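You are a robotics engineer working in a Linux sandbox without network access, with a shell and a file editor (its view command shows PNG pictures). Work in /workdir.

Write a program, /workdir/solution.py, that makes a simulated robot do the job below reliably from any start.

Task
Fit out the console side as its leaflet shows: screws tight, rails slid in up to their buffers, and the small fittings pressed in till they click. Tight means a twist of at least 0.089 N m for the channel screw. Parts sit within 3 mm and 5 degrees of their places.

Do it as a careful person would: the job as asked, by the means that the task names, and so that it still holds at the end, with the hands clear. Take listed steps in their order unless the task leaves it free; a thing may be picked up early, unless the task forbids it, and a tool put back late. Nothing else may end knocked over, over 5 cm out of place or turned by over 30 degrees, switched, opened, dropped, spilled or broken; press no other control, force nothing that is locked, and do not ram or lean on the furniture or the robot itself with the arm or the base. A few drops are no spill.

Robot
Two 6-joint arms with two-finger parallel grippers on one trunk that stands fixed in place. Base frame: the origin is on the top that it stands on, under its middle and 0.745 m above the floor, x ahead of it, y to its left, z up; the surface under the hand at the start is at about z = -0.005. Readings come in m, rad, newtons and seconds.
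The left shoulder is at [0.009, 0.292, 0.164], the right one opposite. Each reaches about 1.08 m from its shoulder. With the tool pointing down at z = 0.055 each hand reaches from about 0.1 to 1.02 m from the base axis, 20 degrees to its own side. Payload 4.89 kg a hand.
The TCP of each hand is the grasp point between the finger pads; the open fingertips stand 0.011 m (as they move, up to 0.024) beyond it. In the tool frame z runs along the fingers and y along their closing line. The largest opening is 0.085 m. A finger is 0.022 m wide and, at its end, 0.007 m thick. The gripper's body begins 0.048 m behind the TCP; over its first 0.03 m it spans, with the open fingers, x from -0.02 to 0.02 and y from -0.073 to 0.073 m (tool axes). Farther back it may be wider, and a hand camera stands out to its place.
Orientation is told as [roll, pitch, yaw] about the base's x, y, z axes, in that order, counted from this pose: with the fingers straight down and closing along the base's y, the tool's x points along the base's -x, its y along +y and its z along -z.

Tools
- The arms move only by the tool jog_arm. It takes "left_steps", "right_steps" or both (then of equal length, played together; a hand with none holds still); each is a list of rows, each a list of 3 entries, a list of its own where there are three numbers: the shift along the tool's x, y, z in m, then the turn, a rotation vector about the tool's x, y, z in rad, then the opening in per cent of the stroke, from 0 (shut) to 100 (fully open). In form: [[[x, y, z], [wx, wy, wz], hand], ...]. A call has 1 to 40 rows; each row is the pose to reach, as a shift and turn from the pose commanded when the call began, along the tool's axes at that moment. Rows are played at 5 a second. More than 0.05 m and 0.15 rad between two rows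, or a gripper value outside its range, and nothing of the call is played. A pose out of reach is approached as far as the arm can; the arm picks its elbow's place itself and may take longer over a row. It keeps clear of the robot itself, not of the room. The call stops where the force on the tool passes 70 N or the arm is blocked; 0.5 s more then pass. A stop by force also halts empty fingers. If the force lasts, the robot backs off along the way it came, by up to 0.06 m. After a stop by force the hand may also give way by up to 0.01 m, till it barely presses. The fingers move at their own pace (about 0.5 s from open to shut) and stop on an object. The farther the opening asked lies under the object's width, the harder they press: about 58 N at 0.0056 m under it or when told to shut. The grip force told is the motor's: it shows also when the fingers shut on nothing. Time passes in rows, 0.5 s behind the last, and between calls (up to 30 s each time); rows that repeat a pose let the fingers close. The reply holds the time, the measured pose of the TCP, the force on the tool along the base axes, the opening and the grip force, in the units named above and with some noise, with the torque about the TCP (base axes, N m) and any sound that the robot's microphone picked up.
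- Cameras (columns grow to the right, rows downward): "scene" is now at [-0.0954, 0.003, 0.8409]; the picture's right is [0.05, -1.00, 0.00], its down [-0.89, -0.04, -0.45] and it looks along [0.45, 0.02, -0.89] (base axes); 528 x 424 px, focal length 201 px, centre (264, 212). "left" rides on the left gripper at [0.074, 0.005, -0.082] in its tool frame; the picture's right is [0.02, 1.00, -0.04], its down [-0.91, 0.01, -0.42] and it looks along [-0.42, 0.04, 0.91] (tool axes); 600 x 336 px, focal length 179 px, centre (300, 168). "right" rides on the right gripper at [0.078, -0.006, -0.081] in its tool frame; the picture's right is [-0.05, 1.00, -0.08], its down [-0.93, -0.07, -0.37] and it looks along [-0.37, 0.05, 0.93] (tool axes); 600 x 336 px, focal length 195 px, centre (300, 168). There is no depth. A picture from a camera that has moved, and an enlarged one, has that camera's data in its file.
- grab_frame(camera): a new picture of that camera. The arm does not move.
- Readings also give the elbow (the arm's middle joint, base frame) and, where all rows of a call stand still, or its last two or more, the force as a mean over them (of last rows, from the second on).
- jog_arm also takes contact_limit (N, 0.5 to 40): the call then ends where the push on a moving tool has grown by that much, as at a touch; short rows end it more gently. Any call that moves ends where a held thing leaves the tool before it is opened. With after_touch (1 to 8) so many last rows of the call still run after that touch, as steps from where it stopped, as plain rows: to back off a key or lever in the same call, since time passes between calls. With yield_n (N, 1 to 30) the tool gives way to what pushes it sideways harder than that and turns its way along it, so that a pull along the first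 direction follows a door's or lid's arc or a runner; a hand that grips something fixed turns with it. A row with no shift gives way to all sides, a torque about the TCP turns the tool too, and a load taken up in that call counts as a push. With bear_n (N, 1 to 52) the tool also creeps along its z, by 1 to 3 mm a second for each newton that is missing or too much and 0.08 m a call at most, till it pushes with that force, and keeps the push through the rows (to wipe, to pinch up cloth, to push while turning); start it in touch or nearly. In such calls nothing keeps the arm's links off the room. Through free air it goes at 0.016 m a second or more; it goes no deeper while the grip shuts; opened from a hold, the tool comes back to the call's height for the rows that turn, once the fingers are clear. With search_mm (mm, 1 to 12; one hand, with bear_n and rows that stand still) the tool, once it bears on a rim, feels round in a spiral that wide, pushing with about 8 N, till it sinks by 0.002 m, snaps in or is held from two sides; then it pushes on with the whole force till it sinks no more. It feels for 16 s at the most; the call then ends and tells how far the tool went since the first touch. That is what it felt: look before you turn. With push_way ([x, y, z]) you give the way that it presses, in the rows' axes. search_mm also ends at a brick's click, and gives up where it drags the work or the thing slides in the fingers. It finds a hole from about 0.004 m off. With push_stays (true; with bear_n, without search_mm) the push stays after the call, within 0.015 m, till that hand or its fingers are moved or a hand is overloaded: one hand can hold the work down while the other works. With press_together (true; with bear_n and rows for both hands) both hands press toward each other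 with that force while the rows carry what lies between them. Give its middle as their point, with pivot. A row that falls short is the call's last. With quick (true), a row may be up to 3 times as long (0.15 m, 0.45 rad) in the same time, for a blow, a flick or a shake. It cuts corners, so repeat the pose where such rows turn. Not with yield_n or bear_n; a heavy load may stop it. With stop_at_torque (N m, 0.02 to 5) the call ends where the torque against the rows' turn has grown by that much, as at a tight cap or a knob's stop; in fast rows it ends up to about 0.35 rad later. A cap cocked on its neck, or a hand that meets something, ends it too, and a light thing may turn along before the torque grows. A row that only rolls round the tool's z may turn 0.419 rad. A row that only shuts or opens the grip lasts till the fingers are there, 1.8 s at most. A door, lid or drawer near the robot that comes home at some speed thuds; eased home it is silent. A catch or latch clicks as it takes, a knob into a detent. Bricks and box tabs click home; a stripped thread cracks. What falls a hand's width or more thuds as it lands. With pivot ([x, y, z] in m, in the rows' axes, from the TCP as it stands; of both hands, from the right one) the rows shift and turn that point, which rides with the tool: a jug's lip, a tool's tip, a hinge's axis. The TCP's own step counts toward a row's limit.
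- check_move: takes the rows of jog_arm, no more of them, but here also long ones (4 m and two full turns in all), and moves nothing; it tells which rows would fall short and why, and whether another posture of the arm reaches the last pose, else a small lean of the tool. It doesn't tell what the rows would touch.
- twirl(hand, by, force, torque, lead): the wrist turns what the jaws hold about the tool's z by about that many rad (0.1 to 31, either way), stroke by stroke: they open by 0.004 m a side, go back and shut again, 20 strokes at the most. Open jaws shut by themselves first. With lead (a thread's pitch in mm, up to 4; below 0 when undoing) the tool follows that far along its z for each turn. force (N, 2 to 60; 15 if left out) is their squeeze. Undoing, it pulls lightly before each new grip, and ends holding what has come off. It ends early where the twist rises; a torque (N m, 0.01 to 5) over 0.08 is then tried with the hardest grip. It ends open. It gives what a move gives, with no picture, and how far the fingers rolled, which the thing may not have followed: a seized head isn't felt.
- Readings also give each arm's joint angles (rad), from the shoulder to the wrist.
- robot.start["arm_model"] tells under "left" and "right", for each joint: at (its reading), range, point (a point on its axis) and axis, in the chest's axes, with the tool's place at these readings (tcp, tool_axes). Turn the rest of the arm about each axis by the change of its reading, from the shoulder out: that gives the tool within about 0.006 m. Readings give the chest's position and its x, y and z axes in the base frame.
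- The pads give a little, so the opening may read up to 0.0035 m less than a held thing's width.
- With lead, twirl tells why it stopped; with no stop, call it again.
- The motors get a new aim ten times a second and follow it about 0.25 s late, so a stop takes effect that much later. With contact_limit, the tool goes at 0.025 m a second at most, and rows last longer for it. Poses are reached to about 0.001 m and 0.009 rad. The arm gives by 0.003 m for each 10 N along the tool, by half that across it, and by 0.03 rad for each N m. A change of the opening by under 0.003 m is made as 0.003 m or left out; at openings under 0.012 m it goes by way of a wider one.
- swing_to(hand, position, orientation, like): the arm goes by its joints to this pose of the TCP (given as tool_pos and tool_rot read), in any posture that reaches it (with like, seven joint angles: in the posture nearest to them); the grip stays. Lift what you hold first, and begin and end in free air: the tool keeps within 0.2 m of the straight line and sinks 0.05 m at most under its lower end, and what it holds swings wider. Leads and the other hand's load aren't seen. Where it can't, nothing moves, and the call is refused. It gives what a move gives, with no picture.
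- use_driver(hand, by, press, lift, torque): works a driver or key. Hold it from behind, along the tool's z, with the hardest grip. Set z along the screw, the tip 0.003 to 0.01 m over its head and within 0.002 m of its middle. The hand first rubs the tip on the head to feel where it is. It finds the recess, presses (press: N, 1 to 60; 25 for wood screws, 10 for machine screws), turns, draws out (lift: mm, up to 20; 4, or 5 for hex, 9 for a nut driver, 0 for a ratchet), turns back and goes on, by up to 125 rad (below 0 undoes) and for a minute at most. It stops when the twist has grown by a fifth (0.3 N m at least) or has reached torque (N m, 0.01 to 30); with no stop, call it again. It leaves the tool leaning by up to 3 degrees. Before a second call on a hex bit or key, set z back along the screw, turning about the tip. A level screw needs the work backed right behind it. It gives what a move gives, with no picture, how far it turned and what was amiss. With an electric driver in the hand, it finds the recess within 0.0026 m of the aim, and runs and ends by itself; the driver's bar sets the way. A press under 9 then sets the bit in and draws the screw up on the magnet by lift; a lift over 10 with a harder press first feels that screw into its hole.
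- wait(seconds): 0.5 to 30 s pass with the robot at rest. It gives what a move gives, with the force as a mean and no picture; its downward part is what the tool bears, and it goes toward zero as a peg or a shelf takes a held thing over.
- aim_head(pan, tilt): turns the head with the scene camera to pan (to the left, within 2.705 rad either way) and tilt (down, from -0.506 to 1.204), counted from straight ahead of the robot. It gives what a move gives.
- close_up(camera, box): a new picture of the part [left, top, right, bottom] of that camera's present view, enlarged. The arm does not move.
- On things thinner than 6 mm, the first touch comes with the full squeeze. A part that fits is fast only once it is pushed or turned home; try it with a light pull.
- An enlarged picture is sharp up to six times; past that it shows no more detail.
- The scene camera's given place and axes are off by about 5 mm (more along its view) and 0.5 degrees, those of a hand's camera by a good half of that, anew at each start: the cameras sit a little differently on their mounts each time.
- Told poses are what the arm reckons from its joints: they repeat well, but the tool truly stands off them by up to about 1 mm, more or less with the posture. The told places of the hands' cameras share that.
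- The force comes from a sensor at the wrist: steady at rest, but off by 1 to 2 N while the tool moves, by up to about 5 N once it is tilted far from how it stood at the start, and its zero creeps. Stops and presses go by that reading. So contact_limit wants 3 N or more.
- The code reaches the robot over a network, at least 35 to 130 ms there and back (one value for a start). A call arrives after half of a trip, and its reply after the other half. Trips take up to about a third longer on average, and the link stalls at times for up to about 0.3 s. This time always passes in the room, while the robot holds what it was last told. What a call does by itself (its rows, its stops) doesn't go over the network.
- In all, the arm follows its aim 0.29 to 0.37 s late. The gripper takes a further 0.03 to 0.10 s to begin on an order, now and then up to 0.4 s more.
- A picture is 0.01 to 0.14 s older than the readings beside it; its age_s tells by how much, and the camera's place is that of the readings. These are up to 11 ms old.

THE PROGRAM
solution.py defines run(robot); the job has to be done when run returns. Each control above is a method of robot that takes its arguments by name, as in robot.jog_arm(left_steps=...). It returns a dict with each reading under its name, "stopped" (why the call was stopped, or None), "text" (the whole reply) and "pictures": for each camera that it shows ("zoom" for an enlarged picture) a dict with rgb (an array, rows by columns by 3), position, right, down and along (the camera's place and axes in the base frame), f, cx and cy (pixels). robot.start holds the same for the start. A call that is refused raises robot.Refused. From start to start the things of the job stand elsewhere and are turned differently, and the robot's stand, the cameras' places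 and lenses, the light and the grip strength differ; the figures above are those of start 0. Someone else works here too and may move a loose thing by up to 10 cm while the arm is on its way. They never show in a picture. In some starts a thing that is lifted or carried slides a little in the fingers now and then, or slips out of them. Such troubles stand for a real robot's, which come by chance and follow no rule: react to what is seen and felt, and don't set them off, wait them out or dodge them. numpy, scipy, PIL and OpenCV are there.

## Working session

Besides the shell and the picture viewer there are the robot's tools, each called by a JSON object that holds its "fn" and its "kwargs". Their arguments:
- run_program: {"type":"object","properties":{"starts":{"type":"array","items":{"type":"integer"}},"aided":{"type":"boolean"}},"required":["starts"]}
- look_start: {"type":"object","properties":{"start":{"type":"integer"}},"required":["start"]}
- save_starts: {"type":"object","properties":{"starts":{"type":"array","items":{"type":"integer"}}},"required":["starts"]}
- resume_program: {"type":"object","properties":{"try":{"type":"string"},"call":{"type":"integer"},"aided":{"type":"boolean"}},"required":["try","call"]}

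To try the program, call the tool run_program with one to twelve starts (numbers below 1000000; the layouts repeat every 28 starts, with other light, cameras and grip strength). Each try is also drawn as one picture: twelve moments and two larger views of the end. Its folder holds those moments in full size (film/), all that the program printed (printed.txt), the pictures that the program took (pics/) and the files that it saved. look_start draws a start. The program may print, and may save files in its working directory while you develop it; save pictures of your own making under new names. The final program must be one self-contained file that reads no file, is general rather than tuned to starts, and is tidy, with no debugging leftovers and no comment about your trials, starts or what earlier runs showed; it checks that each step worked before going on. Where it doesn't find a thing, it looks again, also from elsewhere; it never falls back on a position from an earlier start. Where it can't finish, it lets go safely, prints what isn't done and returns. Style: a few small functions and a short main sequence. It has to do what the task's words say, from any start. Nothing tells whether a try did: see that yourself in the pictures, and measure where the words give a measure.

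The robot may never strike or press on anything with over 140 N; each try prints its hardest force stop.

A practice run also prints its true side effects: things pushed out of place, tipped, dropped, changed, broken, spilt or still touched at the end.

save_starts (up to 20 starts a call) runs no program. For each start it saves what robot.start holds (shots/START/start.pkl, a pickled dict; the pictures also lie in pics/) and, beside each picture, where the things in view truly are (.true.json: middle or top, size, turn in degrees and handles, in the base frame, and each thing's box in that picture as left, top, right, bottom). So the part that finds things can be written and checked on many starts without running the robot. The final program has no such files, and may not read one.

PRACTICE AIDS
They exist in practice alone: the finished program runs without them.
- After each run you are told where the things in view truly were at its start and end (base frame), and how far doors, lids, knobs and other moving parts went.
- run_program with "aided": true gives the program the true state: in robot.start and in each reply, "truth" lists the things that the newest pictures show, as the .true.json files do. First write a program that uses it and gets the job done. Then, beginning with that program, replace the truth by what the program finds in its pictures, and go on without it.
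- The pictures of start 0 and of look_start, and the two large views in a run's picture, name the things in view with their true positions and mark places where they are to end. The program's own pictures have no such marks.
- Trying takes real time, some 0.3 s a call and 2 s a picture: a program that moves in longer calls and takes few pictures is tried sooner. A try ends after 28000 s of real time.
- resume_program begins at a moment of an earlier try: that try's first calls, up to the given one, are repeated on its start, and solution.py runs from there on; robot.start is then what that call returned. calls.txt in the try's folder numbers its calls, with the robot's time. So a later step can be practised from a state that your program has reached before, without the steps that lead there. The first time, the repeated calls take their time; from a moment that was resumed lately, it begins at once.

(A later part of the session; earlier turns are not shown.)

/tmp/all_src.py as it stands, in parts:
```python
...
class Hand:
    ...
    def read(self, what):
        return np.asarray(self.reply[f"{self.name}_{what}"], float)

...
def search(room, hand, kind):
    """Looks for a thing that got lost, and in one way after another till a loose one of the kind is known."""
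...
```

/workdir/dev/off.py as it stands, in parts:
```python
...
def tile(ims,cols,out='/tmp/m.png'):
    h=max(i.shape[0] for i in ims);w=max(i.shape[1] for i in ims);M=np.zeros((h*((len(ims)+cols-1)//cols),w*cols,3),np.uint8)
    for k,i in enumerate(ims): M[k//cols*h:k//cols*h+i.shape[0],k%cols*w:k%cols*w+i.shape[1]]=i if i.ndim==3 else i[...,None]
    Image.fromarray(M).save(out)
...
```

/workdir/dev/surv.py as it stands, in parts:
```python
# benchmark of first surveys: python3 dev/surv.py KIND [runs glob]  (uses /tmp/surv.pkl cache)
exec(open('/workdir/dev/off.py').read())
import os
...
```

```bash
cd /workdir && cat src/h_fetch.py src/j_main.py
```

```text
# ---------------------------------------------------------------- fetching things

RAIL_LET_GO = 120  # how far short of its seat the fingers leave a rail
FREE_SPOTS = ((120, -88), (-55, -95), (55, -95), (120, 88), (-55, 95), (55, 95), (128, 0))  # on the panel
RESTS = {  # the pitches and spins at which to put down a thing that cannot be righted in one go, the best first
    SCREW: [(pitch, ROUND) for pitch in (78, 120, 60, 150, 180)],
    DOWEL: [(pitch, ROUND) for pitch in (90, 120, 60, 150)],
    BUFFER: [(pitch, (0, 90, 180, 270)) for pitch in (90, 120, 60, 180)],
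    CLIP: [(pitch, (90, 270)) for pitch in (90, 120, 60, 180)] + [(90, (0, 180))],
    CATCH: [(90, (180,)), (90, (0,)), (90, (90, 270)), (171, (0, 180)), (135, (90, 270)), (45, (90, 270))],
}


def hold_at(x, tips, width, lean=0.0, side=0.0):
    """The tool's pose in a thing's frame, with the fingertips at x and at the level `tips`."""
    return (shift(x, 0, tips + 6 * abs(np.sin(np.radians(lean)))) @ turn(y=lean) @ turn(z=side)
            @ shift(z=tip_reach(width)) @ DOWN)


def way_in(kind, seat):
    """The first and the last pose of a thing as the fingers put it in."""
    if kind is RAIL:
        return [seat @ shift(x, 0, 0.5) for x in (-240, -RAIL_LET_GO)]
    return [shift(z=z) @ seat for z in (30, 0 if kind.long else 0.4 * kind.entry - 1)]


@dataclasses.dataclass(eq=False)
class Grasp:
    cost: float
    thing: Thing
    pose: np.ndarray  # the thing's, turned as suits the hold
    hold: np.ndarray  # the tool's pose in the thing's frame
    width: float
    opening: float
    square: bool = True  # the pads lie flat on the thing, so that it keeps its posture

    def way(self):
        """The tool's poses before, at and after the grip."""
        tool = self.pose @ self.hold
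        return tool @ shift(z=-60), tool, tool @ shift(z=-60) if self.opening == STROKE else shift(z=70) @ tool


def usual_grasps(thing):
    """Grasps from above. The last ones are for a thing close to the robot's foot: with the pads' corners, and from wide open."""
    kind, pose = thing.kind, thing.pose
    if kind.turns == ROUND and not thing.stray:  # so that one of the spins points straight off the right arm's foot
        pose = pose @ turn(z=np.angle(complex(*pose[:2, 3] - SHOULDER[:2] * (1, -1)), deg=True) - heading(pose))
    for (choice, x), rise, lean, side in itertools.product(
            enumerate(kind.spots), (0, 3), kind.leans, (0,) if 180 in kind.turns else (0, 180)):
        camera_low = max(0, (lean if side else -lean) - 20)
        cost = abs(lean) + 3 * camera_low + 6 * choice + 8 * rise
        ways = [(cost, hold_at(x, kind.tips + rise, kind.width, lean, side), kind.width + 10)]
        if abs(lean) > 20 and not (rise or camera_low):
            corner = hold_at(x + 2.5 * np.sign(lean), kind.tips - 1, kind.width, lean, side)
            ways.append((cost + 500, corner, kind.width + 10))
            ways += [(cost + 1000 + abs(skew), turn(z=skew) @ corner, STROKE)
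                     for skew in ((0, -3, 4, 7) if kind.turns == ROUND else (0,))]
        for (cost, hold, opening), spin in itertools.product(ways, kind.turns):
            yield Grasp(cost, thing, pose @ turn(z=spin), hold, kind.width, opening)


def odd_grasps(room, thing):
    """Grasps of a thing that lies anyhow or in a tight spot: along any level axis, from low down, near the pads' corners."""
    kind = thing.kind
    poses = [thing.pose] + [thing.pose @ kind.end_for_end] * (kind is DOWEL)
    levels = [kind.tips + 4] + [kind.middle[2], kind.bounds[0][2] + 4] * thing.stray
    for pose, (rank, level) in itertools.product(poses, enumerate(levels)):
        for (choice, axis), side in itertools.product(enumerate([*pose[:3, :3].T, *room.panel[:3, :2].T]), (1, -1)):
            if abs(axis[2]) > 0.4:
                continue
            axis, nub = side * axis, apply(pose, (0, 0, level))
            span = (apply(pose, kind.corners) - nub) @ axis
            frame = (shift(*nub + axis * (span.max() + span.min()) / 2) @ turn(z=np.degrees(np.arctan2(-axis[0], axis[1])))
                     @ turn(x=np.degrees(np.arcsin(axis[2]))))
            width, square = np.ptp(span), choice < 2 or kind.turns == ROUND and abs(axis @ pose[:3, 2]) < 0.07
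            for lean, aside, deep in itertools.product((0, 15, -15, 30, -30, 45, -45, 60, 70), range(-8, 9, 4), (6, 4, 2.5)):
                tool = frame @ turn(y=lean) @ shift(aside, 0, tip_reach(width) - deep) @ DOWN
                cost = (200 + max(lean, -2 * lean) / 2 + 3 * abs(aside) - 8 * deep
                        + 30 * rank + 50 * choice * (not square))
                yield Grasp(cost, thing, pose, inv(pose) @ tool, width, width + 8, square)


def grasps(room, hand, things):
    """The grasps of the things that leave room for the hand, the handiest first."""
    options = []
    for rank, thing in enumerate(sorted(things, key=lambda thing: gap(thing.pose, hand.aim)[0])):
        odd = not thing.kind.long and (thing.stray or thing.kind in (CATCH, CLIP))
        for grasp in [*(usual_grasps(thing) if thing.pose[2, 2] > 0.8 else ()), *(odd_grasps(room, thing) if odd else ())]:
            yaw = heading(turn(z=40 + 40 * hand.side) @ grasp.pose @ grasp.hold @ DOWN)
            alike = [abs(miss.pose @ miss.hold - grasp.pose @ grasp.hold).max(0) < (0.3, 0.3, 0.3, 8) for miss in room.misses]
            grasp.cost += abs(yaw) / 12 + 3 * rank + 300 * sum(map(all, alike))
            options.append(grasp)
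    for grasp in sorted(options, key=lambda grasp: grasp.cost):
        way = grasp.way()
        if all(room.spare(hand, tool, opening, grasp.thing, stretch=8 * (grasp.opening == STROKE)) >= 0
               for tool, opening in [(way[1], grasp.width)] + [(tool, grasp.opening) for tool in way]):
            yield grasp


def way_to_hub(room, hand, kind):
    """The way up and over the panel, from where plans are tried out."""
    hub = shift(*room.panel[:3, 3] + (0, 0, kind.tips + 130)) @ hand.neutral
    return room.above(hand, hand.aim, hub), hub


def first_plan(room, hand, things, places):
    """The handiest grasp by which the arm can take one of the things to one of the places, and that place."""
    kind, refused = things[0].kind, set()
    steep, (top, neutral) = 0.25 if kind is DRIVER else 0.66, way_to_hub(room, hand, kind)
    for grasp in grasps(room, hand, things):
        ways = [[pose @ grasp.hold for pose in way_in(kind, place)] for place in places]
        spares = [min(3, *(room.spare(hand, tool, grasp.width + 6, grasp.thing) for tool in way))
                  if way[0][2, 2] < -steep and (grasp.square or place[2, 2] < 0.9) else -1 for place, way in zip(places, ways)]
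        turns = [gap(place, grasp.pose)[1] + 0.1 * abs(heading(turn(z=70 * hand.side) @ way[0] @ DOWN))
                 for place, way in zip(places, ways)]
        best = np.argmin([np.inf if spare < 0 else angle - 40 * spare for spare, angle in zip(spares, turns)])
        taking, putting = grasp.way(), ways[best]
        postures = np.round([taking[0][:3, :3], putting[0][:3, :3]], 1).tobytes()
        if spares[best] < 0 or grasp.thing.stray and postures in refused:
            continue
        hub_out, hub_in = (shift(*(neutral - tool)[:3, 3]) @ tool for tool in (taking[0], putting[0]))
        if abs(hand.width - grasp.opening) > 3:
            hand.grip(grasp.opening)
        leeway = [shift(*offset) @ taking[1] for offset in box(2.4, 2.4, (0,)) / (1 + (grasp.opening == STROKE))]
        if hand.reaches(top, neutral, hub_out, taking[0], *leeway, *taking[1:], hub_out, hub_in, *putting):
            return grasp, places[best]
        refused.add(postures)
    return None


def lying_at(kind, place, pitch, spins):
    """The poses of a thing that rests on a place with its top pitched toward the place's x."""
    poses = [turn(y=pitch) @ turn(z=spin) @ shift(*-kind.middle) for spin in spins]
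    return [place @ shift(z=-apply(pose, kind.corners)[:, 2].min()) @ pose for pose in poses]


def plan_detour(room, hand, thing, seats):
    """A plan to put a stray thing in its socket, or else on the panel so that it can be taken on from there."""
    kind = thing.kind
    sockets = [shift(z=kind.sunk / 3) @ pose @ turn(z=a) for pose in room.sockets[:2] for a in {0, 180, *kind.turns}]
    plan = sockets and first_plan(room, hand, [thing], sockets)
    if plan or not any(grasps(room, hand, [thing])):
        return plan
    places = []
    for (x, y), yaw in itertools.product(FREE_SPOTS, (-135, 180, -90, 135, -45, 90, 0)):
        place = room.panel @ shift(x, y) @ turn(z=yaw)
        laid = [Thing(kind, lying_at(kind, place @ turn(z=a), *RESTS[kind][0])[0], stray=True) for a in (-6, 6)]
        if gap(place, thing.pose)[0] > 30 and all(first_plan(room, hand, [one], seats + sockets) for one in laid):
            places.append(place)
        if len(places) == 3:
            break
    for rest, place in itertools.product(RESTS[kind], places):
        plan = plan or first_plan(room, hand, [thing], lying_at(kind, place, *rest))
    return plan


def plan_grasp(room, hand, kind, seat):
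    """Chooses a loose thing, a stray one first, with a grasp and a goal for it, and opens the fingers."""
    top, hub = way_to_hub(room, hand, kind)
    if not hand.reaches(top, hub):
        room.travel(hand, hub)
    strays, seats = [thing for thing in room.loose(kind) if thing.stray], [seat @ turn(z=a) for a in kind.turns]
    others = [thing for thing in room.loose(kind) if not thing.stray]
    plan = strays and (first_plan(room, hand, strays, seats) or not kind.long and plan_detour(room, hand, strays[0], seats))
    plan = plan or others and first_plan(room, hand, others, seats)
    if plan:
        plan[0].thing.pose, hand.opening = plan[0].pose, plan[0].opening
    return plan or (None, None)


def take(room, hand, grasp):
    """Closes in on a thing, watching that it stays, and grips it. Tells whether the hand has it."""
    thing, hold, kind = grasp.thing, grasp.hold, grasp.thing.kind
    over = kind.bounds[1][2] - kind.tips
    way = room.way(hand, thing.pose @ hold @ shift(z=-over - 45), level=kind.tips + 70)
    if not way:
        room.misses.append(grasp)
        return False
    hand.move(*way, rows=3)
    for back, tolerance in ((over + 5, 5.0), (0, 2.0)):
        before = thing.pose
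        if not (spot(room, hand, thing) or thing.stray or kind is DOWEL):  # of these, the grip tells
            room.dismiss(thing)
            return False
        distance, angle = gap(before @ shift(*hold[:3, 3] * kind.long), thing.pose @ shift(*hold[:3, 3] * kind.long))
        if distance > tolerance or angle > (4 if thing.stray else 2) * tolerance:
            thing.jumps += 1
            if thing.jumps > 2:
                room.dismiss(thing)
            return False
        touched = hand.jog(thing.pose @ hold @ shift(z=-back), contact_limit=10, step=4.5, rows=2 * bool(back))
        if (touched or not back) and gap(thing.pose @ hold, hand.pose)[0] > 2.5:
            room.misses.append(grasp)
            if thing.stray:
                room.dismiss(thing)
            return False
    hand.grip(grasp.width + 4)
    hand.grip(0)
    room.dismiss(thing)
    if abs(hand.width + 0.3 - grasp.width) > 2 if grasp.square else hand.width < 3:
        hand.grip(max(hand.width + 8, grasp.opening))
        room.misses.append(grasp)
        return False
    held = inv(hold)
    held[[0, 2], 3] = apply(inv(hand.pose), thing.pose[:3, 3])[[0, 2]]
    hand.load = Load(kind, held, hand.width, thing.pose)
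    return True


def draw_out(hand):
    """Lifts the load out of its holder: straight up, or else giving way toward the wrist as little as may be."""
    kind, back = hand.load.kind, -hand.aim[:2, 2] / max(norm(hand.aim[:2, 2]), 0.1)
    for give in (0, 3, 4, 5, 6, 8, 10):
        way = [shift(*share * give * back, z) @ hand.aim
               for share, z in ((0.7, 0.4 * kind.entry), (1, kind.entry), (4, kind.entry + 10))]
        if hand.reaches(*in_steps([hand.aim] + way, 5)):
            break
    else:
        raise Trouble(f"the {kind.name} cannot be lifted")
    hand.move(*way, step=5)
    if kind is DOWEL and hand.load.home[2, 2] > 0.99:  # the socket keeps its foot back, which tilts it
        top = shift(*apply(hand.load_pose, 2 * kind.middle))
        hand.load.pose = inv(hand.pose) @ top @ turn(*1.7 * give * back[::-1] * (-1, 1)) @ inv(top) @ hand.load_pose


def release(hand):
    hand.grip(hand.width + 7)
    hand.load = None


def set_down(room, hand, place):
    """Lets go of the load in its socket or on a resting place, and looks how it has come to lie."""
    kind = hand.load.kind
    room.travel(hand, hand.with_load_at(shift(z=kind.entry + 12) @ place), step=25)
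    hand.jog(hand.with_load_at(shift(z=-1) @ place), contact_limit=5, step=1.5)
    if place[2, 2] > 0.99 and not kind.long:
        hand.feel_for_hole(4)
    release(hand)
    hand.back_off()
    room.lost = not locate(room, hand, kind, place @ shift(*kind.middle))


def fetch(room, hand, kind, seat):
    """Takes a thing for the seat, first moving it if it cannot be held as it lies. Gives the pose that it is to get."""
    for _ in range(12):
        search(room, hand, kind)
        grasp, goal = plan_grasp(room, hand, kind, seat)
        if not grasp:
            room.lost = any(thing.stray for thing in room.loose(kind))
            room.forget(kind)
            room.forget(DOWEL)
            break
        if not take(room, hand, grasp):
            hand.back_off()
            continue
        room.lost = True  # until it is put somewhere
        if not grasp.thing.stray:
            room.sockets.append(grasp.thing.pose)
        draw_out(hand)
        if gap(goal, seat)[0] < 1:
            return goal
        set_down(room, hand, goal)
    raise Trouble(f"the {kind.name} cannot be gripped")


def check_load(hand):
    """Looks how the thing sits in the fingers, where it may have slid."""
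    hand.check_grip()
    kind, guess = hand.load.kind, hand.load_pose
    view = hand.look(apply(guess, kind.corners), 15)
    grip = guess @ shift(*apply(inv(hand.load.pose), (0, 0, tip_reach(hand.width) - 4)))
    spreads = (((0, 0.6, 0.5, 0, 3, 0.6), (10, 0.6, 4, 0, 4, 0.6), (0, -8, 8, -16, 16)) if kind.long
               else ((0, 0.3, 0.4, 0, 0, 0), (0, 0.3, 5, 0, 0, 0)))
    pose, clear = refit(kind, [view], guess, grip, *spreads)
    slide, ray = (pose - guess)[:3, 3], (grip - view.pose)[:3, 3]
    if clear > PLAIN and (kind.long or clear > 0.8 and norm(np.cross(slide, ray)) > 1.3 * norm(ray)):
        hand.load.pose = inv(hand.pose) @ pose


# ---------------------------------------------------------------- the job

LEFT_PARK = shift(400, 350, 560) @ DOWN


def get_bearings(robot, left, right):
    """Finds the panel, sets both hands' cameras true on it, and notes what lies about."""
    rough, white = find_panel(robot)
    left.white = right.white = white
    left.move(at_height(left.aim, 360), at_height(LEFT_PARK, 400), LEFT_PARK)
    right.move(at_height(OFF_PARK, 330), shift(*rough[:2, 3] + (80, 0), 330) @ DOWN)
    calibrate(right, rough)
    right.move(at_height(right.aim, 330), OFF_PARK, PARK)
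    room = Room(right.panel, right.panel @ inv(rough))
    find_leaflet(room, right)
    find_driver(room, right)
    left.move(shift(380, 150, 330) @ DOWN)
    calibrate(left, right.panel)
    room.panel = left.panel
    survey(room, left, TRAY, OVER_TRAY[0], [BUFFER, CATCH, CLIP, SCREW])
    survey(room, left, RACK, OVER_RACK[0], [RAIL, CHANNEL])
    return room


def follow_panel(room, hand, other, view):
    """Notes for both hands how the panel has shifted in its jig."""
    spots = view.on_level(dark_spots(view), room.panel[2, 3])
    holes, seen = np.nonzero(norm(apply(room.panel, HOLES)[:, None] - spots, axis=2) < 5)
    if len(holes) >= 4:
        drift = inv(room.panel) @ lay_flat(HOLES[holes], spots[seen])
        for thing in room.things:
            if thing.fitted:
                thing.pose = room.panel @ drift @ inv(room.panel) @ thing.pose
        room.panel = hand.panel = hand.panel @ drift
        other.panel = other.panel @ drift


def take_stock(room, hand, other, kind):
    """Takes the pictures that will tell what has changed if a thing gets lost, and follows the panel."""
    room.lookouts, room.sockets, room.misses, hand.opening = [], [], [], STROKE
    for x, y in ((-290, 30), (-150, 0), (0, -20)) if kind.long else ((190, 50), (185, -80), (0, -20)):
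        if room.face(hand, apply(room.panel, (x, y, 0)), 260):
            room.lookouts.append((hand.aim, hand.glance()))
    follow_panel(room, hand, other, hand.look(apply(room.panel, HOLES), 8))


def fit_all(room, hand, kind):
    for seat in hand.panel @ SEATS[kind]:
        fit_part(room, hand, kind, seat)
    room.forget(kind)
    room.dismissed += [Thing(kind, pose) for pose in room.sockets]  # empty sockets may look like other things


def stand_down(hand):
    """Sets down what the hand may still hold, and draws the hand clear of the work."""
    hand.settle()
    hand.aim = hand.pose
    if hand.load and hand.width > 3:
        hand.jog(at_height(hand.aim, 0), contact_limit=6, step=5)
        release(hand)
    hand.load = None
    if hand.pose[2, 3] < 300:
        hand.back_off()
        hand.opening = STROKE
        hand.jog(shift(z=75) @ hand.aim)


def run(robot):
    left, right = Hand(robot, "left"), Hand(robot, "right")
    to_do = list(SEATS)
    try:
        room = get_bearings(robot, left, right)
        while to_do:
            take_stock(room, left, right, to_do[0])
            fit_all(room, left, to_do[0])
            if to_do[0] is SCREW:
                take_stock(room, left, right, DRIVER)
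                tighten_screws(room, right, left)
            if to_do[0] in (CATCH, DOWEL):
                reseat_rails(room, left, 1.0 if to_do[0] is CATCH else 1.8)
            to_do.pop(0)
        print("The console side is fitted out.")
    except Exception as trouble:  # whatever it is, the hands are to let go safely
        print(f"Stopped: {trouble}. Not done: the fitting of each " + ", ".join(kind.name for kind in to_do) + ".")
    stand_down(right)
    stand_down(left)
```

View /workdir/runs/070_start416/film.png

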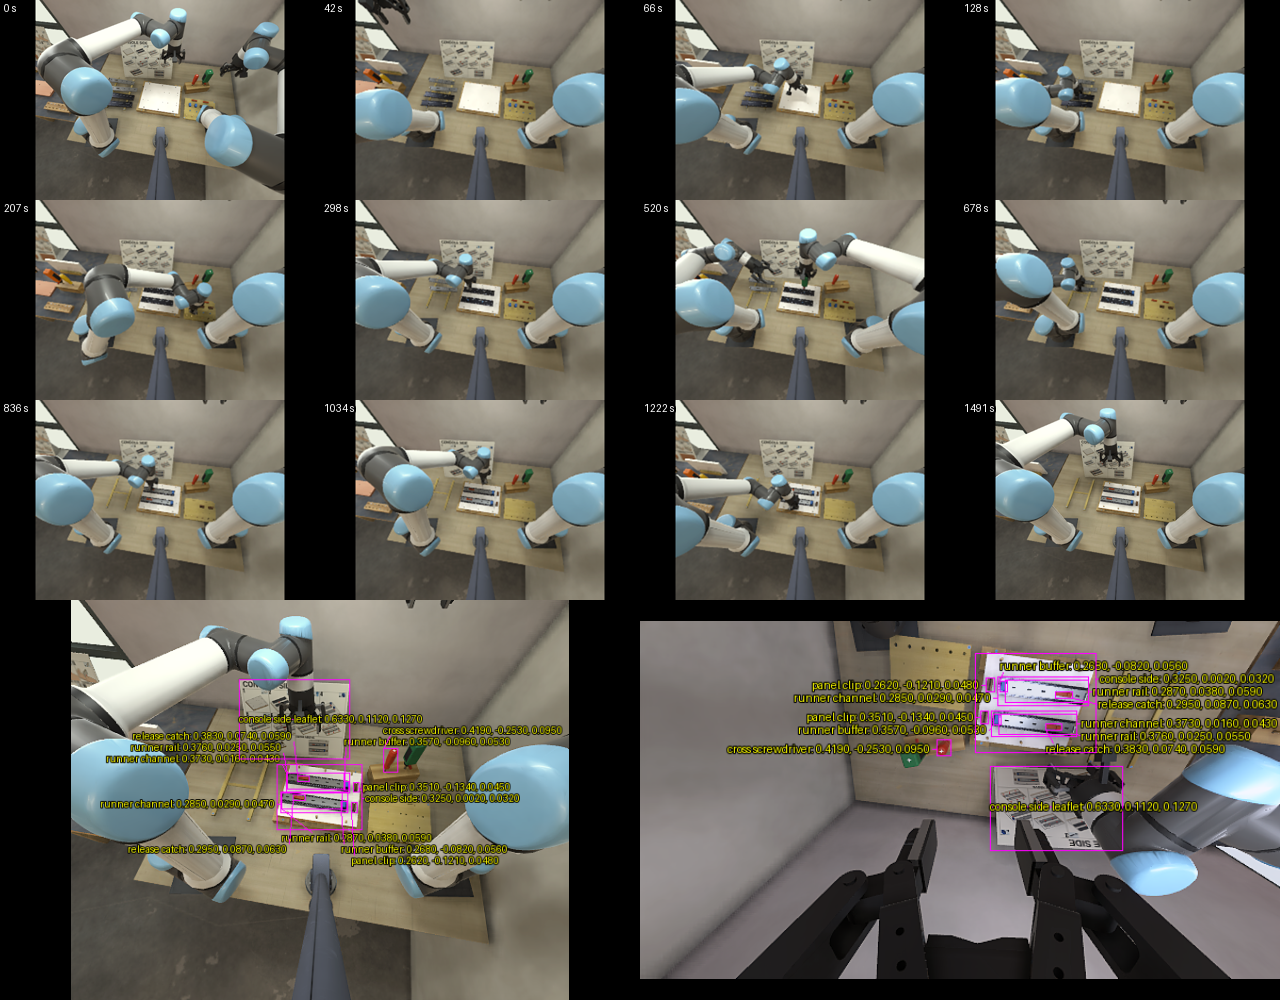

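```bash
cd /workdir && for s in 399 407 412 416; do echo == $s; grep -n "wait" runs/070_start$s/calls.txt | cut -c1-120; done; ls runs/070_start416/pics | tail -40 | tr '\n' ' '; sed -n '780,911p' runs/070_start416/calls.txt | cut -c1-150
```

```text
== 399
6:6 10.9 s wait
9:9 14.6 s wait
12:12 17.7 s wait
15:15 20.4 s wait
18:18 23.2 s wait
21:21 26.1 s wait
24:24 29.2 s wait
27:27 33.0 s wait
36:36 46.0 s wait
39:39 49.7 s wait
42:42 52.8 s wait
45:45 55.6 s wait
48:48 58.3 s wait
51:51 61.2 s wait
54:54 64.4 s wait
57:57 68.1 s wait
743:743 1105.9 s wait
862:862 1303.3 s wait
863:863 1304.3 s wait
== 407
6:6 11.8 s wait
9:9 16.0 s wait
12:12 19.6 s wait
15:15 22.8 s wait
18:18 25.9 s wait
21:21 29.3 s wait
24:24 32.8 s wait
27:27 37.0 s wait
36:36 51.3 s wait
39:39 55.5 s wait
42:42 59.0 s wait
45:45 62.2 s wait
48:48 65.4 s wait
51:51 68.8 s wait
54:54 72.4 s wait
57:57 76.5 s wait
770:770 1283.5 s wait
867:867 1465.4 s wait
868:868 1466.5 s wait
== 412
6:6 10.4 s wait
9:9 14.3 s wait
12:12 17.6 s wait
15:15 20.5 s wait
18:18 23.4 s wait
21:21 26.6 s wait
24:24 29.9 s wait
27:27 33.8 s wait
36:36 47.1 s wait
39:39 51.1 s wait
42:42 54.4 s wait
45:45 57.3 s wait
48:48 60.2 s wait
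51:51 63.3 s wait
54:54 66.6 s wait
57:57 70.5 s wait
751:751 1174.5 s wait
868:868 1388.7 s wait
963:963 1539.6 s wait
964:964 1540.7 s wait
== 416
6:6 11.7 s wait
9:9 15.8 s wait
12:12 19.2 s wait
15:15 22.2 s wait
18:18 25.4 s wait
21:21 28.6 s wait
24:24 32.1 s wait
27:27 36.1 s wait
36:36 50.1 s wait
39:39 54.2 s wait
42:42 57.7 s wait
45:45 60.8 s wait
48:48 63.8 s wait
51:51 67.1 s wait
54:54 70.7 s wait
57:57 74.8 s wait
777:777 1265.3 s wait
908:908 1486.8 s wait
909:909 1487.9 s wait
799_zoom.json 799_zoom.png 801_zoom.json 801_zoom.png 809_zoom.json 809_zoom.png 838_zoom.json 838_zoom.png 841_zoom.json 841_zoom.png 844_zoom.json 844_zoom.png 847_zoom.json 847_zoom.png 850_zoom.json 850_zoom.png 854_zoom.json 854_zoom.png 860_zoom.json 860_zoom.png 862_zoom.json 862_zoom.png 872_zoom.json 872_zoom.png 897_zoom.json 897_zoom.png 899_zoom.json 899_zoom.png 911_zoom.json 911_zoom.png 920_zoom.json 920_zoom.png 941_zoom.json 941_zoom.png 953_zoom.json 953_zoom.png 964_zoom.json 964_zoom.png 967_zoom.json 967_zoom.png 780 1270.4 s jog_arm
781 1270.5 s close_up
782 1270.8 s check_move
783 1273.4 s jog_arm
784 1273.5 s close_up
785 1273.7 s check_move
786 1276.3 s jog_arm
787 1276.4 s close_up
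788 1276.7 s check_move
789 1278.9 s jog_arm
790 1279.0 s close_up
791 1279.1 s check_move
792 1281.9 s jog_arm
793 1282.0 s close_up
794 1282.2 s check_move
795 1286.4 s jog_arm
796 1286.5 s close_up
797 1296.7 s check_move
798 1298.5 s jog_arm
799 1298.6 s check_move
800 1298.7 s check_move
801 1300.5 s jog_arm
802 1300.6 s close_up
803 1303.8 s jog_arm
804 1303.9 s close_up
805 1305.8 s jog_arm
806 1307.2 s jog_arm
807 1308.6 s jog_arm
808 1308.7 s check_move
809 1310.5 s jog_arm
810 1311.5 s jog_arm
811 1311.6 s check_move
812 1313.5 s jog_arm
813 1315.1 s jog_arm
814 1315.2 s close_up
815 1316.8 s jog_arm
816 1318.2 s jog_arm
817 1327.0 s jog_arm
818 1329.0 s jog_arm
819 1331.0 s jog_arm
820 1333.2 s jog_arm
821 1334.8 s jog_arm
822 1334.9 s check_move
823 1336.6 s jog_arm
824 1337.6 s jog_arm
825 1338.8 s jog_arm
826 1340.8 s jog_arm
827 1343.0 s jog_arm
828 1345.2 s jog_arm
829 1347.4 s jog_arm
830 1349.2 s jog_arm
831 1350.1 s jog_arm
832 1351.1 s jog_arm
833 1351.2 s check_move
834 1353.4 s jog_arm
835 1353.5 s check_move
836 1353.6 s check_move
837 1358.4 s jog_arm
838 1358.5 s close_up
839 1361.7 s jog_arm
840 1361.8 s close_up
841 1363.7 s jog_arm
842 1365.2 s jog_arm
843 1366.6 s jog_arm
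844 1366.7 s check_move
845 1366.8 s check_move
846 1366.9 s check_move
847 1367.0 s check_move
848 1367.2 s check_move
849 1369.7 s jog_arm
850 1369.9 s check_move
851 1374.4 s jog_arm
852 1374.5 s close_up
853 1376.2 s jog_arm
854 1378.0 s jog_arm
855 1395.4 s jog_arm
856 1397.0 s jog_arm
857 1398.0 s jog_arm
858 1398.1 s check_move
859 1400.0 s jog_arm
860 1401.6 s jog_arm
861 1401.7 s close_up
862 1403.4 s jog_arm
863 1405.1 s jog_arm
864 1414.0 s jog_arm
865 1416.0 s jog_arm
866 1418.1 s jog_arm
867 1420.3 s jog_arm
868 1421.9 s jog_arm
869 1422.0 s check_move
870 1424.4 s jog_arm
871 1425.4 s jog_arm
872 1426.7 s jog_arm
873 1428.7 s jog_arm
874 1430.7 s jog_arm
875 1432.6 s jog_arm
876 1434.4 s jog_arm
877 1435.4 s jog_arm
878 1436.4 s jog_arm
879 1436.5 s check_move
880 1439.3 s jog_arm
881 1439.4 s close_up
882 1441.0 s jog_arm
883 1441.2 s check_move
884 1441.3 s check_move
885 1445.3 s jog_arm
886 1446.8 s jog_arm
887 1448.4 s jog_arm
888 1454.7 s jog_arm
889 1455.7 s jog_arm
890 1457.3 s jog_arm
891 1457.4 s check_move
892 1461.6 s jog_arm
893 1461.7 s close_up
894 1463.3 s jog_arm
895 1463.4 s check_move
896 1463.6 s check_move
897 1467.6 s jog_arm
898 1469.1 s jog_arm
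899 1475.5 s jog_arm
900 1476.5 s jog_arm
901 1478.1 s jog_arm
902 1478.2 s check_move
903 1482.4 s jog_arm
904 1482.5 s close_up
905 1483.1 s check_move
906 1485.1 s jog_arm
907 1485.2 s close_up
908 1486.8 s wait
909 1487.9 s wait
910 1489.5 s jog_arm
911 1490.9 s jog_arm
```

```bash
cd /workdir && for p in "399 743" "407 770" "412 751" "412 868" "416 777"; do set -- $p; echo "== $1 $2"; sed -n "$(($2-32)),$(($2+2))p" runs/070_start$1/calls.txt | awk '{if(NR>1) printf "%s:%s(%.1f) ", $1, substr($4,1,3), $2-t; t=$2} END{print ""}'; done; cat dev/off.py | head -80
```

```text
== 399 743
712:jog(0.8) 713:jog(0.9) 714:che(0.0) 715:jog(1.3) 716:che(0.1) 717:che(0.0) 718:jog(3.5) 719:clo(0.0) 720:jog(3.1) 721:clo(0.0) 722:jog(1.7) 723:jog(1.2) 724:jog(1.2) 725:che(0.1) 726:jog(1.6) 727:che(0.1) 728:jog(5.4) 729:clo(0.1) 730:jog(1.4) 731:jog(1.9) 732:jog(11.4) 733:jog(1.8) 734:jog(2.0) 735:jog(2.1) 736:jog(1.6) 737:jog(1.4) 738:che(0.1) 739:jog(1.6) 740:jog(0.8) 741:jog(2.5) 742:jog(0.9) 743:wai(1.1) 744:jog(1.4) 745:che(0.1) 
== 407 770
739:jog(1.0) 740:jog(0.9) 741:che(0.2) 742:jog(1.5) 743:che(0.2) 744:che(0.1) 745:jog(4.7) 746:jog(1.7) 747:clo(0.1) 748:jog(3.3) 749:clo(0.1) 750:jog(1.9) 751:jog(1.4) 752:jog(1.4) 753:che(0.1) 754:jog(1.8) 755:che(0.2) 756:jog(5.0) 757:clo(0.2) 758:jog(1.6) 759:jog(2.0) 760:jog(17.4) 761:jog(2.2) 762:jog(2.0) 763:jog(1.8) 764:jog(1.7) 765:che(0.1) 766:jog(2.0) 767:jog(1.0) 768:jog(2.6) 769:jog(1.0) 770:wai(1.1) 771:jog(1.6) 772:che(0.2) 
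== 412 751
720:jog(3.1) 721:clo(0.1) 722:jog(1.8) 723:jog(1.3) 724:jog(1.2) 725:che(0.1) 726:jog(1.7) 727:che(0.2) 728:jog(5.4) 729:clo(0.1) 730:jog(1.6) 731:jog(1.8) 732:jog(17.3) 733:jog(1.5) 734:jog(0.9) 735:che(0.1) 736:jog(1.9) 737:clo(0.1) 738:jog(1.6) 739:jog(2.1) 740:jog(17.5) 741:jog(1.7) 742:jog(1.8) 743:jog(2.1) 744:jog(1.7) 745:jog(1.5) 746:che(0.1) 747:jog(1.7) 748:jog(0.9) 749:jog(2.5) 750:jog(0.9) 751:wai(1.0) 752:jog(1.5) 753:che(0.2) 
== 412 868
837:jog(0.9) 838:che(0.1) 839:jog(1.4) 840:che(0.1) 841:che(0.1) 842:jog(4.5) 843:jog(1.5) 844:clo(0.0) 845:jog(3.2) 846:clo(0.1) 847:jog(1.7) 848:jog(1.1) 849:jog(1.3) 850:che(0.1) 851:jog(1.6) 852:che(0.2) 853:jog(5.0) 854:clo(0.1) 855:jog(1.6) 856:jog(1.8) 857:jog(9.8) 858:jog(1.6) 859:jog(1.9) 860:jog(2.1) 861:jog(1.7) 862:jog(1.5) 863:che(0.1) 864:jog(1.7) 865:jog(0.8) 866:jog(2.5) 867:jog(0.9) 868:wai(1.1) 869:jog(1.5) 870:che(0.1) 
== 416 777
746:jog(1.9) 747:jog(1.4) 748:jog(1.3) 749:che(0.2) 750:jog(1.7) 751:che(0.2) 752:jog(5.2) 753:clo(0.0) 754:jog(1.6) 755:jog(2.2) 756:jog(17.4) 757:jog(1.9) 758:jog(2.2) 759:jog(2.2) 760:jog(2.2) 761:jog(1.6) 762:che(0.1) 763:jog(2.2) 764:jog(1.0) 765:jog(2.0) 766:jog(1.9) 767:jog(2.2) 768:jog(2.2) 769:jog(2.0) 770:jog(2.2) 771:jog(4.1) 772:jog(4.2) 773:jog(4.2) 774:jog(1.8) 775:jog(1.0) 776:jog(1.0) 777:wai(1.1) 778:jog(1.6) 779:che(0.1) 
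import glob,json,pickle,sys,time,re
_src=''.join(open(f).read() for f in sorted(glob.glob('/workdir/src/*.py')))
open('/tmp/all_src.py','w').write(_src)
exec(compile(_src,'/tmp/all_src.py','exec'))
from PIL import Image
np.set_printoptions(precision=2,suppress=True,linewidth=200)
def six(p): return np.r_[p[:3,3],Rotation.from_matrix(p[:3,:3]).as_euler('xyz',degrees=True)]
def loadpic(f,corr=np.eye(4)):
    p=json.load(open(f[:-4]+'.json'));p['rgb']=np.array(Image.open(f).convert('RGB'));return View(p,corr)
def unpack(d):
    v=View.__new__(View);v.__dict__.update(d);v.rgb=v.rgb.astype(np.float32);return v
def ortho(v,P,xr,yr,s,gamma=1,grid=10):
    xs=np.arange(xr[0],xr[1],1/s);ys=np.arange(yr[1],yr[0],-1/s)
    X,Y=np.meshgrid(xs,ys);px=v.project(apply(P,np.dstack([X,Y,0*X]))).astype(np.float32)
    im=cv2.remap(v.rgb,px,None,cv2.INTER_CUBIC);im=(255*(np.clip(im,0,255)/255)**gamma).astype(np.uint8)
    if grid:
        for x in range(int(np.ceil(xr[0]/grid))*grid,int(xr[1]),grid):
            c=int(round((x-xr[0])*s));im[::4,min(c,im.shape[1]-1)]=(0,255,0);cv2.putText(im,str(x),(c+1,10),0,.33,(255,255,0))
        for y in range(int(np.ceil(yr[0]/grid))*grid,int(yr[1]),grid):
            r=min(int(round((yr[1]-y)*s)),im.shape[0]-1);im[r,::4]=(0,255,0);cv2.putText(im,str(y),(1,r-1),0,.33,(255,255,0))
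    return im
def tile(ims,cols,out='/tmp/m.png'):
    h=max(i.shape[0] for i in ims);w=max(i.shape[1] for i in ims);M=np.zeros((h*((len(ims)+cols-1)//cols),w*cols,3),np.uint8)
    for k,i in enumerate(ims): M[k//cols*h:k//cols*h+i.shape[0],k%cols*w:k%cols*w+i.shape[1]]=i if i.ndim==3 else i[...,None]
    Image.fromarray(M).save(out)
def load(run): return pickle.load(open(f'/workdir/runs/{run}/D.pkl','rb'))
def small(im,s): return cv2.resize(np.asarray(im).astype(np.uint8),None,fx=s,fy=s,interpolation=cv2.INTER_AREA)
K={k.name:k for k in (CHANNEL,RAIL,SCREW,BUFFER,CATCH,CLIP,DOWEL,DRIVER)}
TN={CHANNEL:('runner channel',3.75),RAIL:('runner rail',13),SCREW:('channel screw',8),BUFFER:('runner buffer',10.5),CATCH:('release catch',5),CLIP:('panel clip',5),DOWEL:('fluted dowel',15),DRIVER:('electric cross screwdriver',153)}
def truth(kind,src): return [(shift(*1000*np.array(t['centre']))@turn(z=t['yaw']-90*(kind is CLIP))@shift(z=-TN[kind][1]),t['tilt']) for t in src if t['name']==TN[kind][0]]
def whiteof(D):
    PN=[d for d in D if d['tag']=='cal'][0]['PN']; v=unpack([d for d in D if d['tag']=='done'][0]['v']); wh=np.median(v.sample(v.rgb,v.project(apply(PN,[(x,0,0) for x in range(-30,60,10)]))),0); return wh/wh.mean()
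def viewof(d,wh=1,hand='L',PN=None):
    v=unpack(d['v']); v.rgb=(v.rgb/wh).astype(np.float32)
    if 'screens' not in d['v']:
        v.screens=[] if 'scene' in d['tag'] else finger_solids(d[hand],d['w'] if hand=='L' else 70)
        if PN is not None: v.screens.append(planes_of(box((195,435),(-140,40),(-42,TRAY_TOP)))@inv(PN))
    return v
def draw(v,items,s=1,crop=None):
    im=np.clip(v.rgb,0,255).astype(np.uint8); im=cv2.resize(im,None,fx=s,fy=s,interpolation=cv2.INTER_CUBIC if s>1 else cv2.INTER_AREA)
    for kind,P,*txt in items:
        t=Trace(kind,P,v,.3)
        px=(v.project(apply(P,t.points))+.5)*s
        for p,i in zip(px,t.inside): im[int(p[1]),int(p[0])]=(0,255,0) if i else (255,255,0)
        if txt and len(px): cv2.putText(im,txt[0],tuple(px.mean(0).astype(int)+(8,0)),0,.4,(0,255,255))
    if crop and len(px):
        c=np.clip(px.mean(0).astype(int),(crop[0]//2,crop[1]//2),(im.shape[1]-crop[0]//2,im.shape[0]-crop[1]//2)); im=im[c[1]-crop[1]//2:c[1]+crop[1]//2,c[0]-crop[0]//2:c[0]+crop[0]//2]
    return im
K.update({k.name:k for k in (BIT,STAND,LEAFLET)})
def V(d,i=0):
    x=dict(d['v'][i]); x['rgb']=cv2.imdecode(x['rgb'],1); return unpack(x)
def at(D,n,kind=None): return [d for d in D if d.get('n')==n and kind in(None,d['kind'])][-1]
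def roomof(D,n=1e9):
    s=[d for d in D if d['tag']=='snap' and d['n']<=n][-1]; room=Room([d for d in D if d['tag']=='cal'][1]['PN'])
    room.things=[Thing(K[k],np.array(p),f,m) for k,p,f,m in s['things']]; return room
def dd(D,n,i=-1,s=.7):
    d=[d for d in D if d.get('n')==n and 'v' in d][i]; return draw(V(d),[(K[d['kind']],d['P'])] if 'P' in d else [],s=s)
def track(D,name,a=0,b=1e9,near=None,r=15):
    PN=[d for d in D if d['tag']=='cal'][1]['PN']; last=None
    for d in D:
        if a<=d.get('n',-1)<=b and d.get('T'):
            H=[(*apply(inv(PN),1000*np.array(t['centre'])).round(1).tolist(),t.get('yaw'),t.get('tilt')) for t in d['T'] if t['name']==name]
            H=[h for h in H if near is None or norm(np.subtract(h[:2],near))<r]
            if H and H!=last: print(d['n'],H)
            last=H or last
def fakehand(room,side=1):
    class H:
        aim=room.panel@shift(0,0,200); width=20
        def grip(o): pass
        def reaches(*a): return True
    H.side=side; H.opening=20; H.load=None; H.neutral=turn(z=-45*side)@DOWN; H.aim=H.aim@H.neutral; return H
def pp(room,P): P=inv(room.panel)@P; return np.round([*P[:3,3],np.degrees(np.arccos(np.clip(P[2,2],-1,1))),np.degrees(np.arctan2(P[1,2],P[0,2]))]).astype(int)
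def glances(run):
    # picture number of each grab_frame call of the left hand
    L=sorted((int(re.search(r'(\d+)_left.png',f).group(1)),f) for f in glob.glob(f'runs/{run}/pics/*_left.png'))
    C=[int(l.split()[0]) for l in open(f'runs/{run}/calls.txt') if 'grab_frame' in l]
    return dict(zip(C[::-1],[f for _,f in L][::-1]))
```

```bash
cd /workdir && cat >> dev/off.py <<'EOF'
def zooms(run):
    L=sorted((int(re.search(r'(\d+)_zoom.png',f).group(1)),f) for f in glob.glob(f'runs/{run}/pics/*_zoom.png'))
    C=[int(l.split()[0]) for l in open(f'runs/{run}/calls.txt') if 'close_up' in l]
    return dict(zip(C[::-1],[f for _,f in L][::-1]))
EOF
cat > /tmp/a.py <<'EOF'
exec(open('/workdir/dev/off.py').read())
ims=[]
for run,w in (('070_start399',743),('070_start407',770),('070_start412',751),('070_start412',868),('070_start416',777)):
    Z=zooms(run); before=[c for c in sorted(Z) if c<w][-1:]; after=[c for c in sorted(Z) if c>w][:5]
    print(run,len(Z),before,after)
    for c in before+after[2:5]:
        im=np.array(Image.open(Z[c]).convert('RGB')); im=cv2.resize(im,(480,269),interpolation=cv2.INTER_AREA); cv2.putText(im,f'{run[-3:]} {c}',(3,14),0,.5,(255,255,0)); ims.append(im)
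tile(ims,4)
EOF
python3 /tmp/a.py
```

```text
070_start399 138 [729] [747, 750, 753, 756, 759]
070_start407 135 [757] [774, 777, 780, 783, 786]
070_start412 150 [737] [755, 758, 761, 764, 767]
070_start412 150 [854] [872, 875, 878, 881, 884]
070_start416 138 [753] [781, 784, 787, 790, 793]
```

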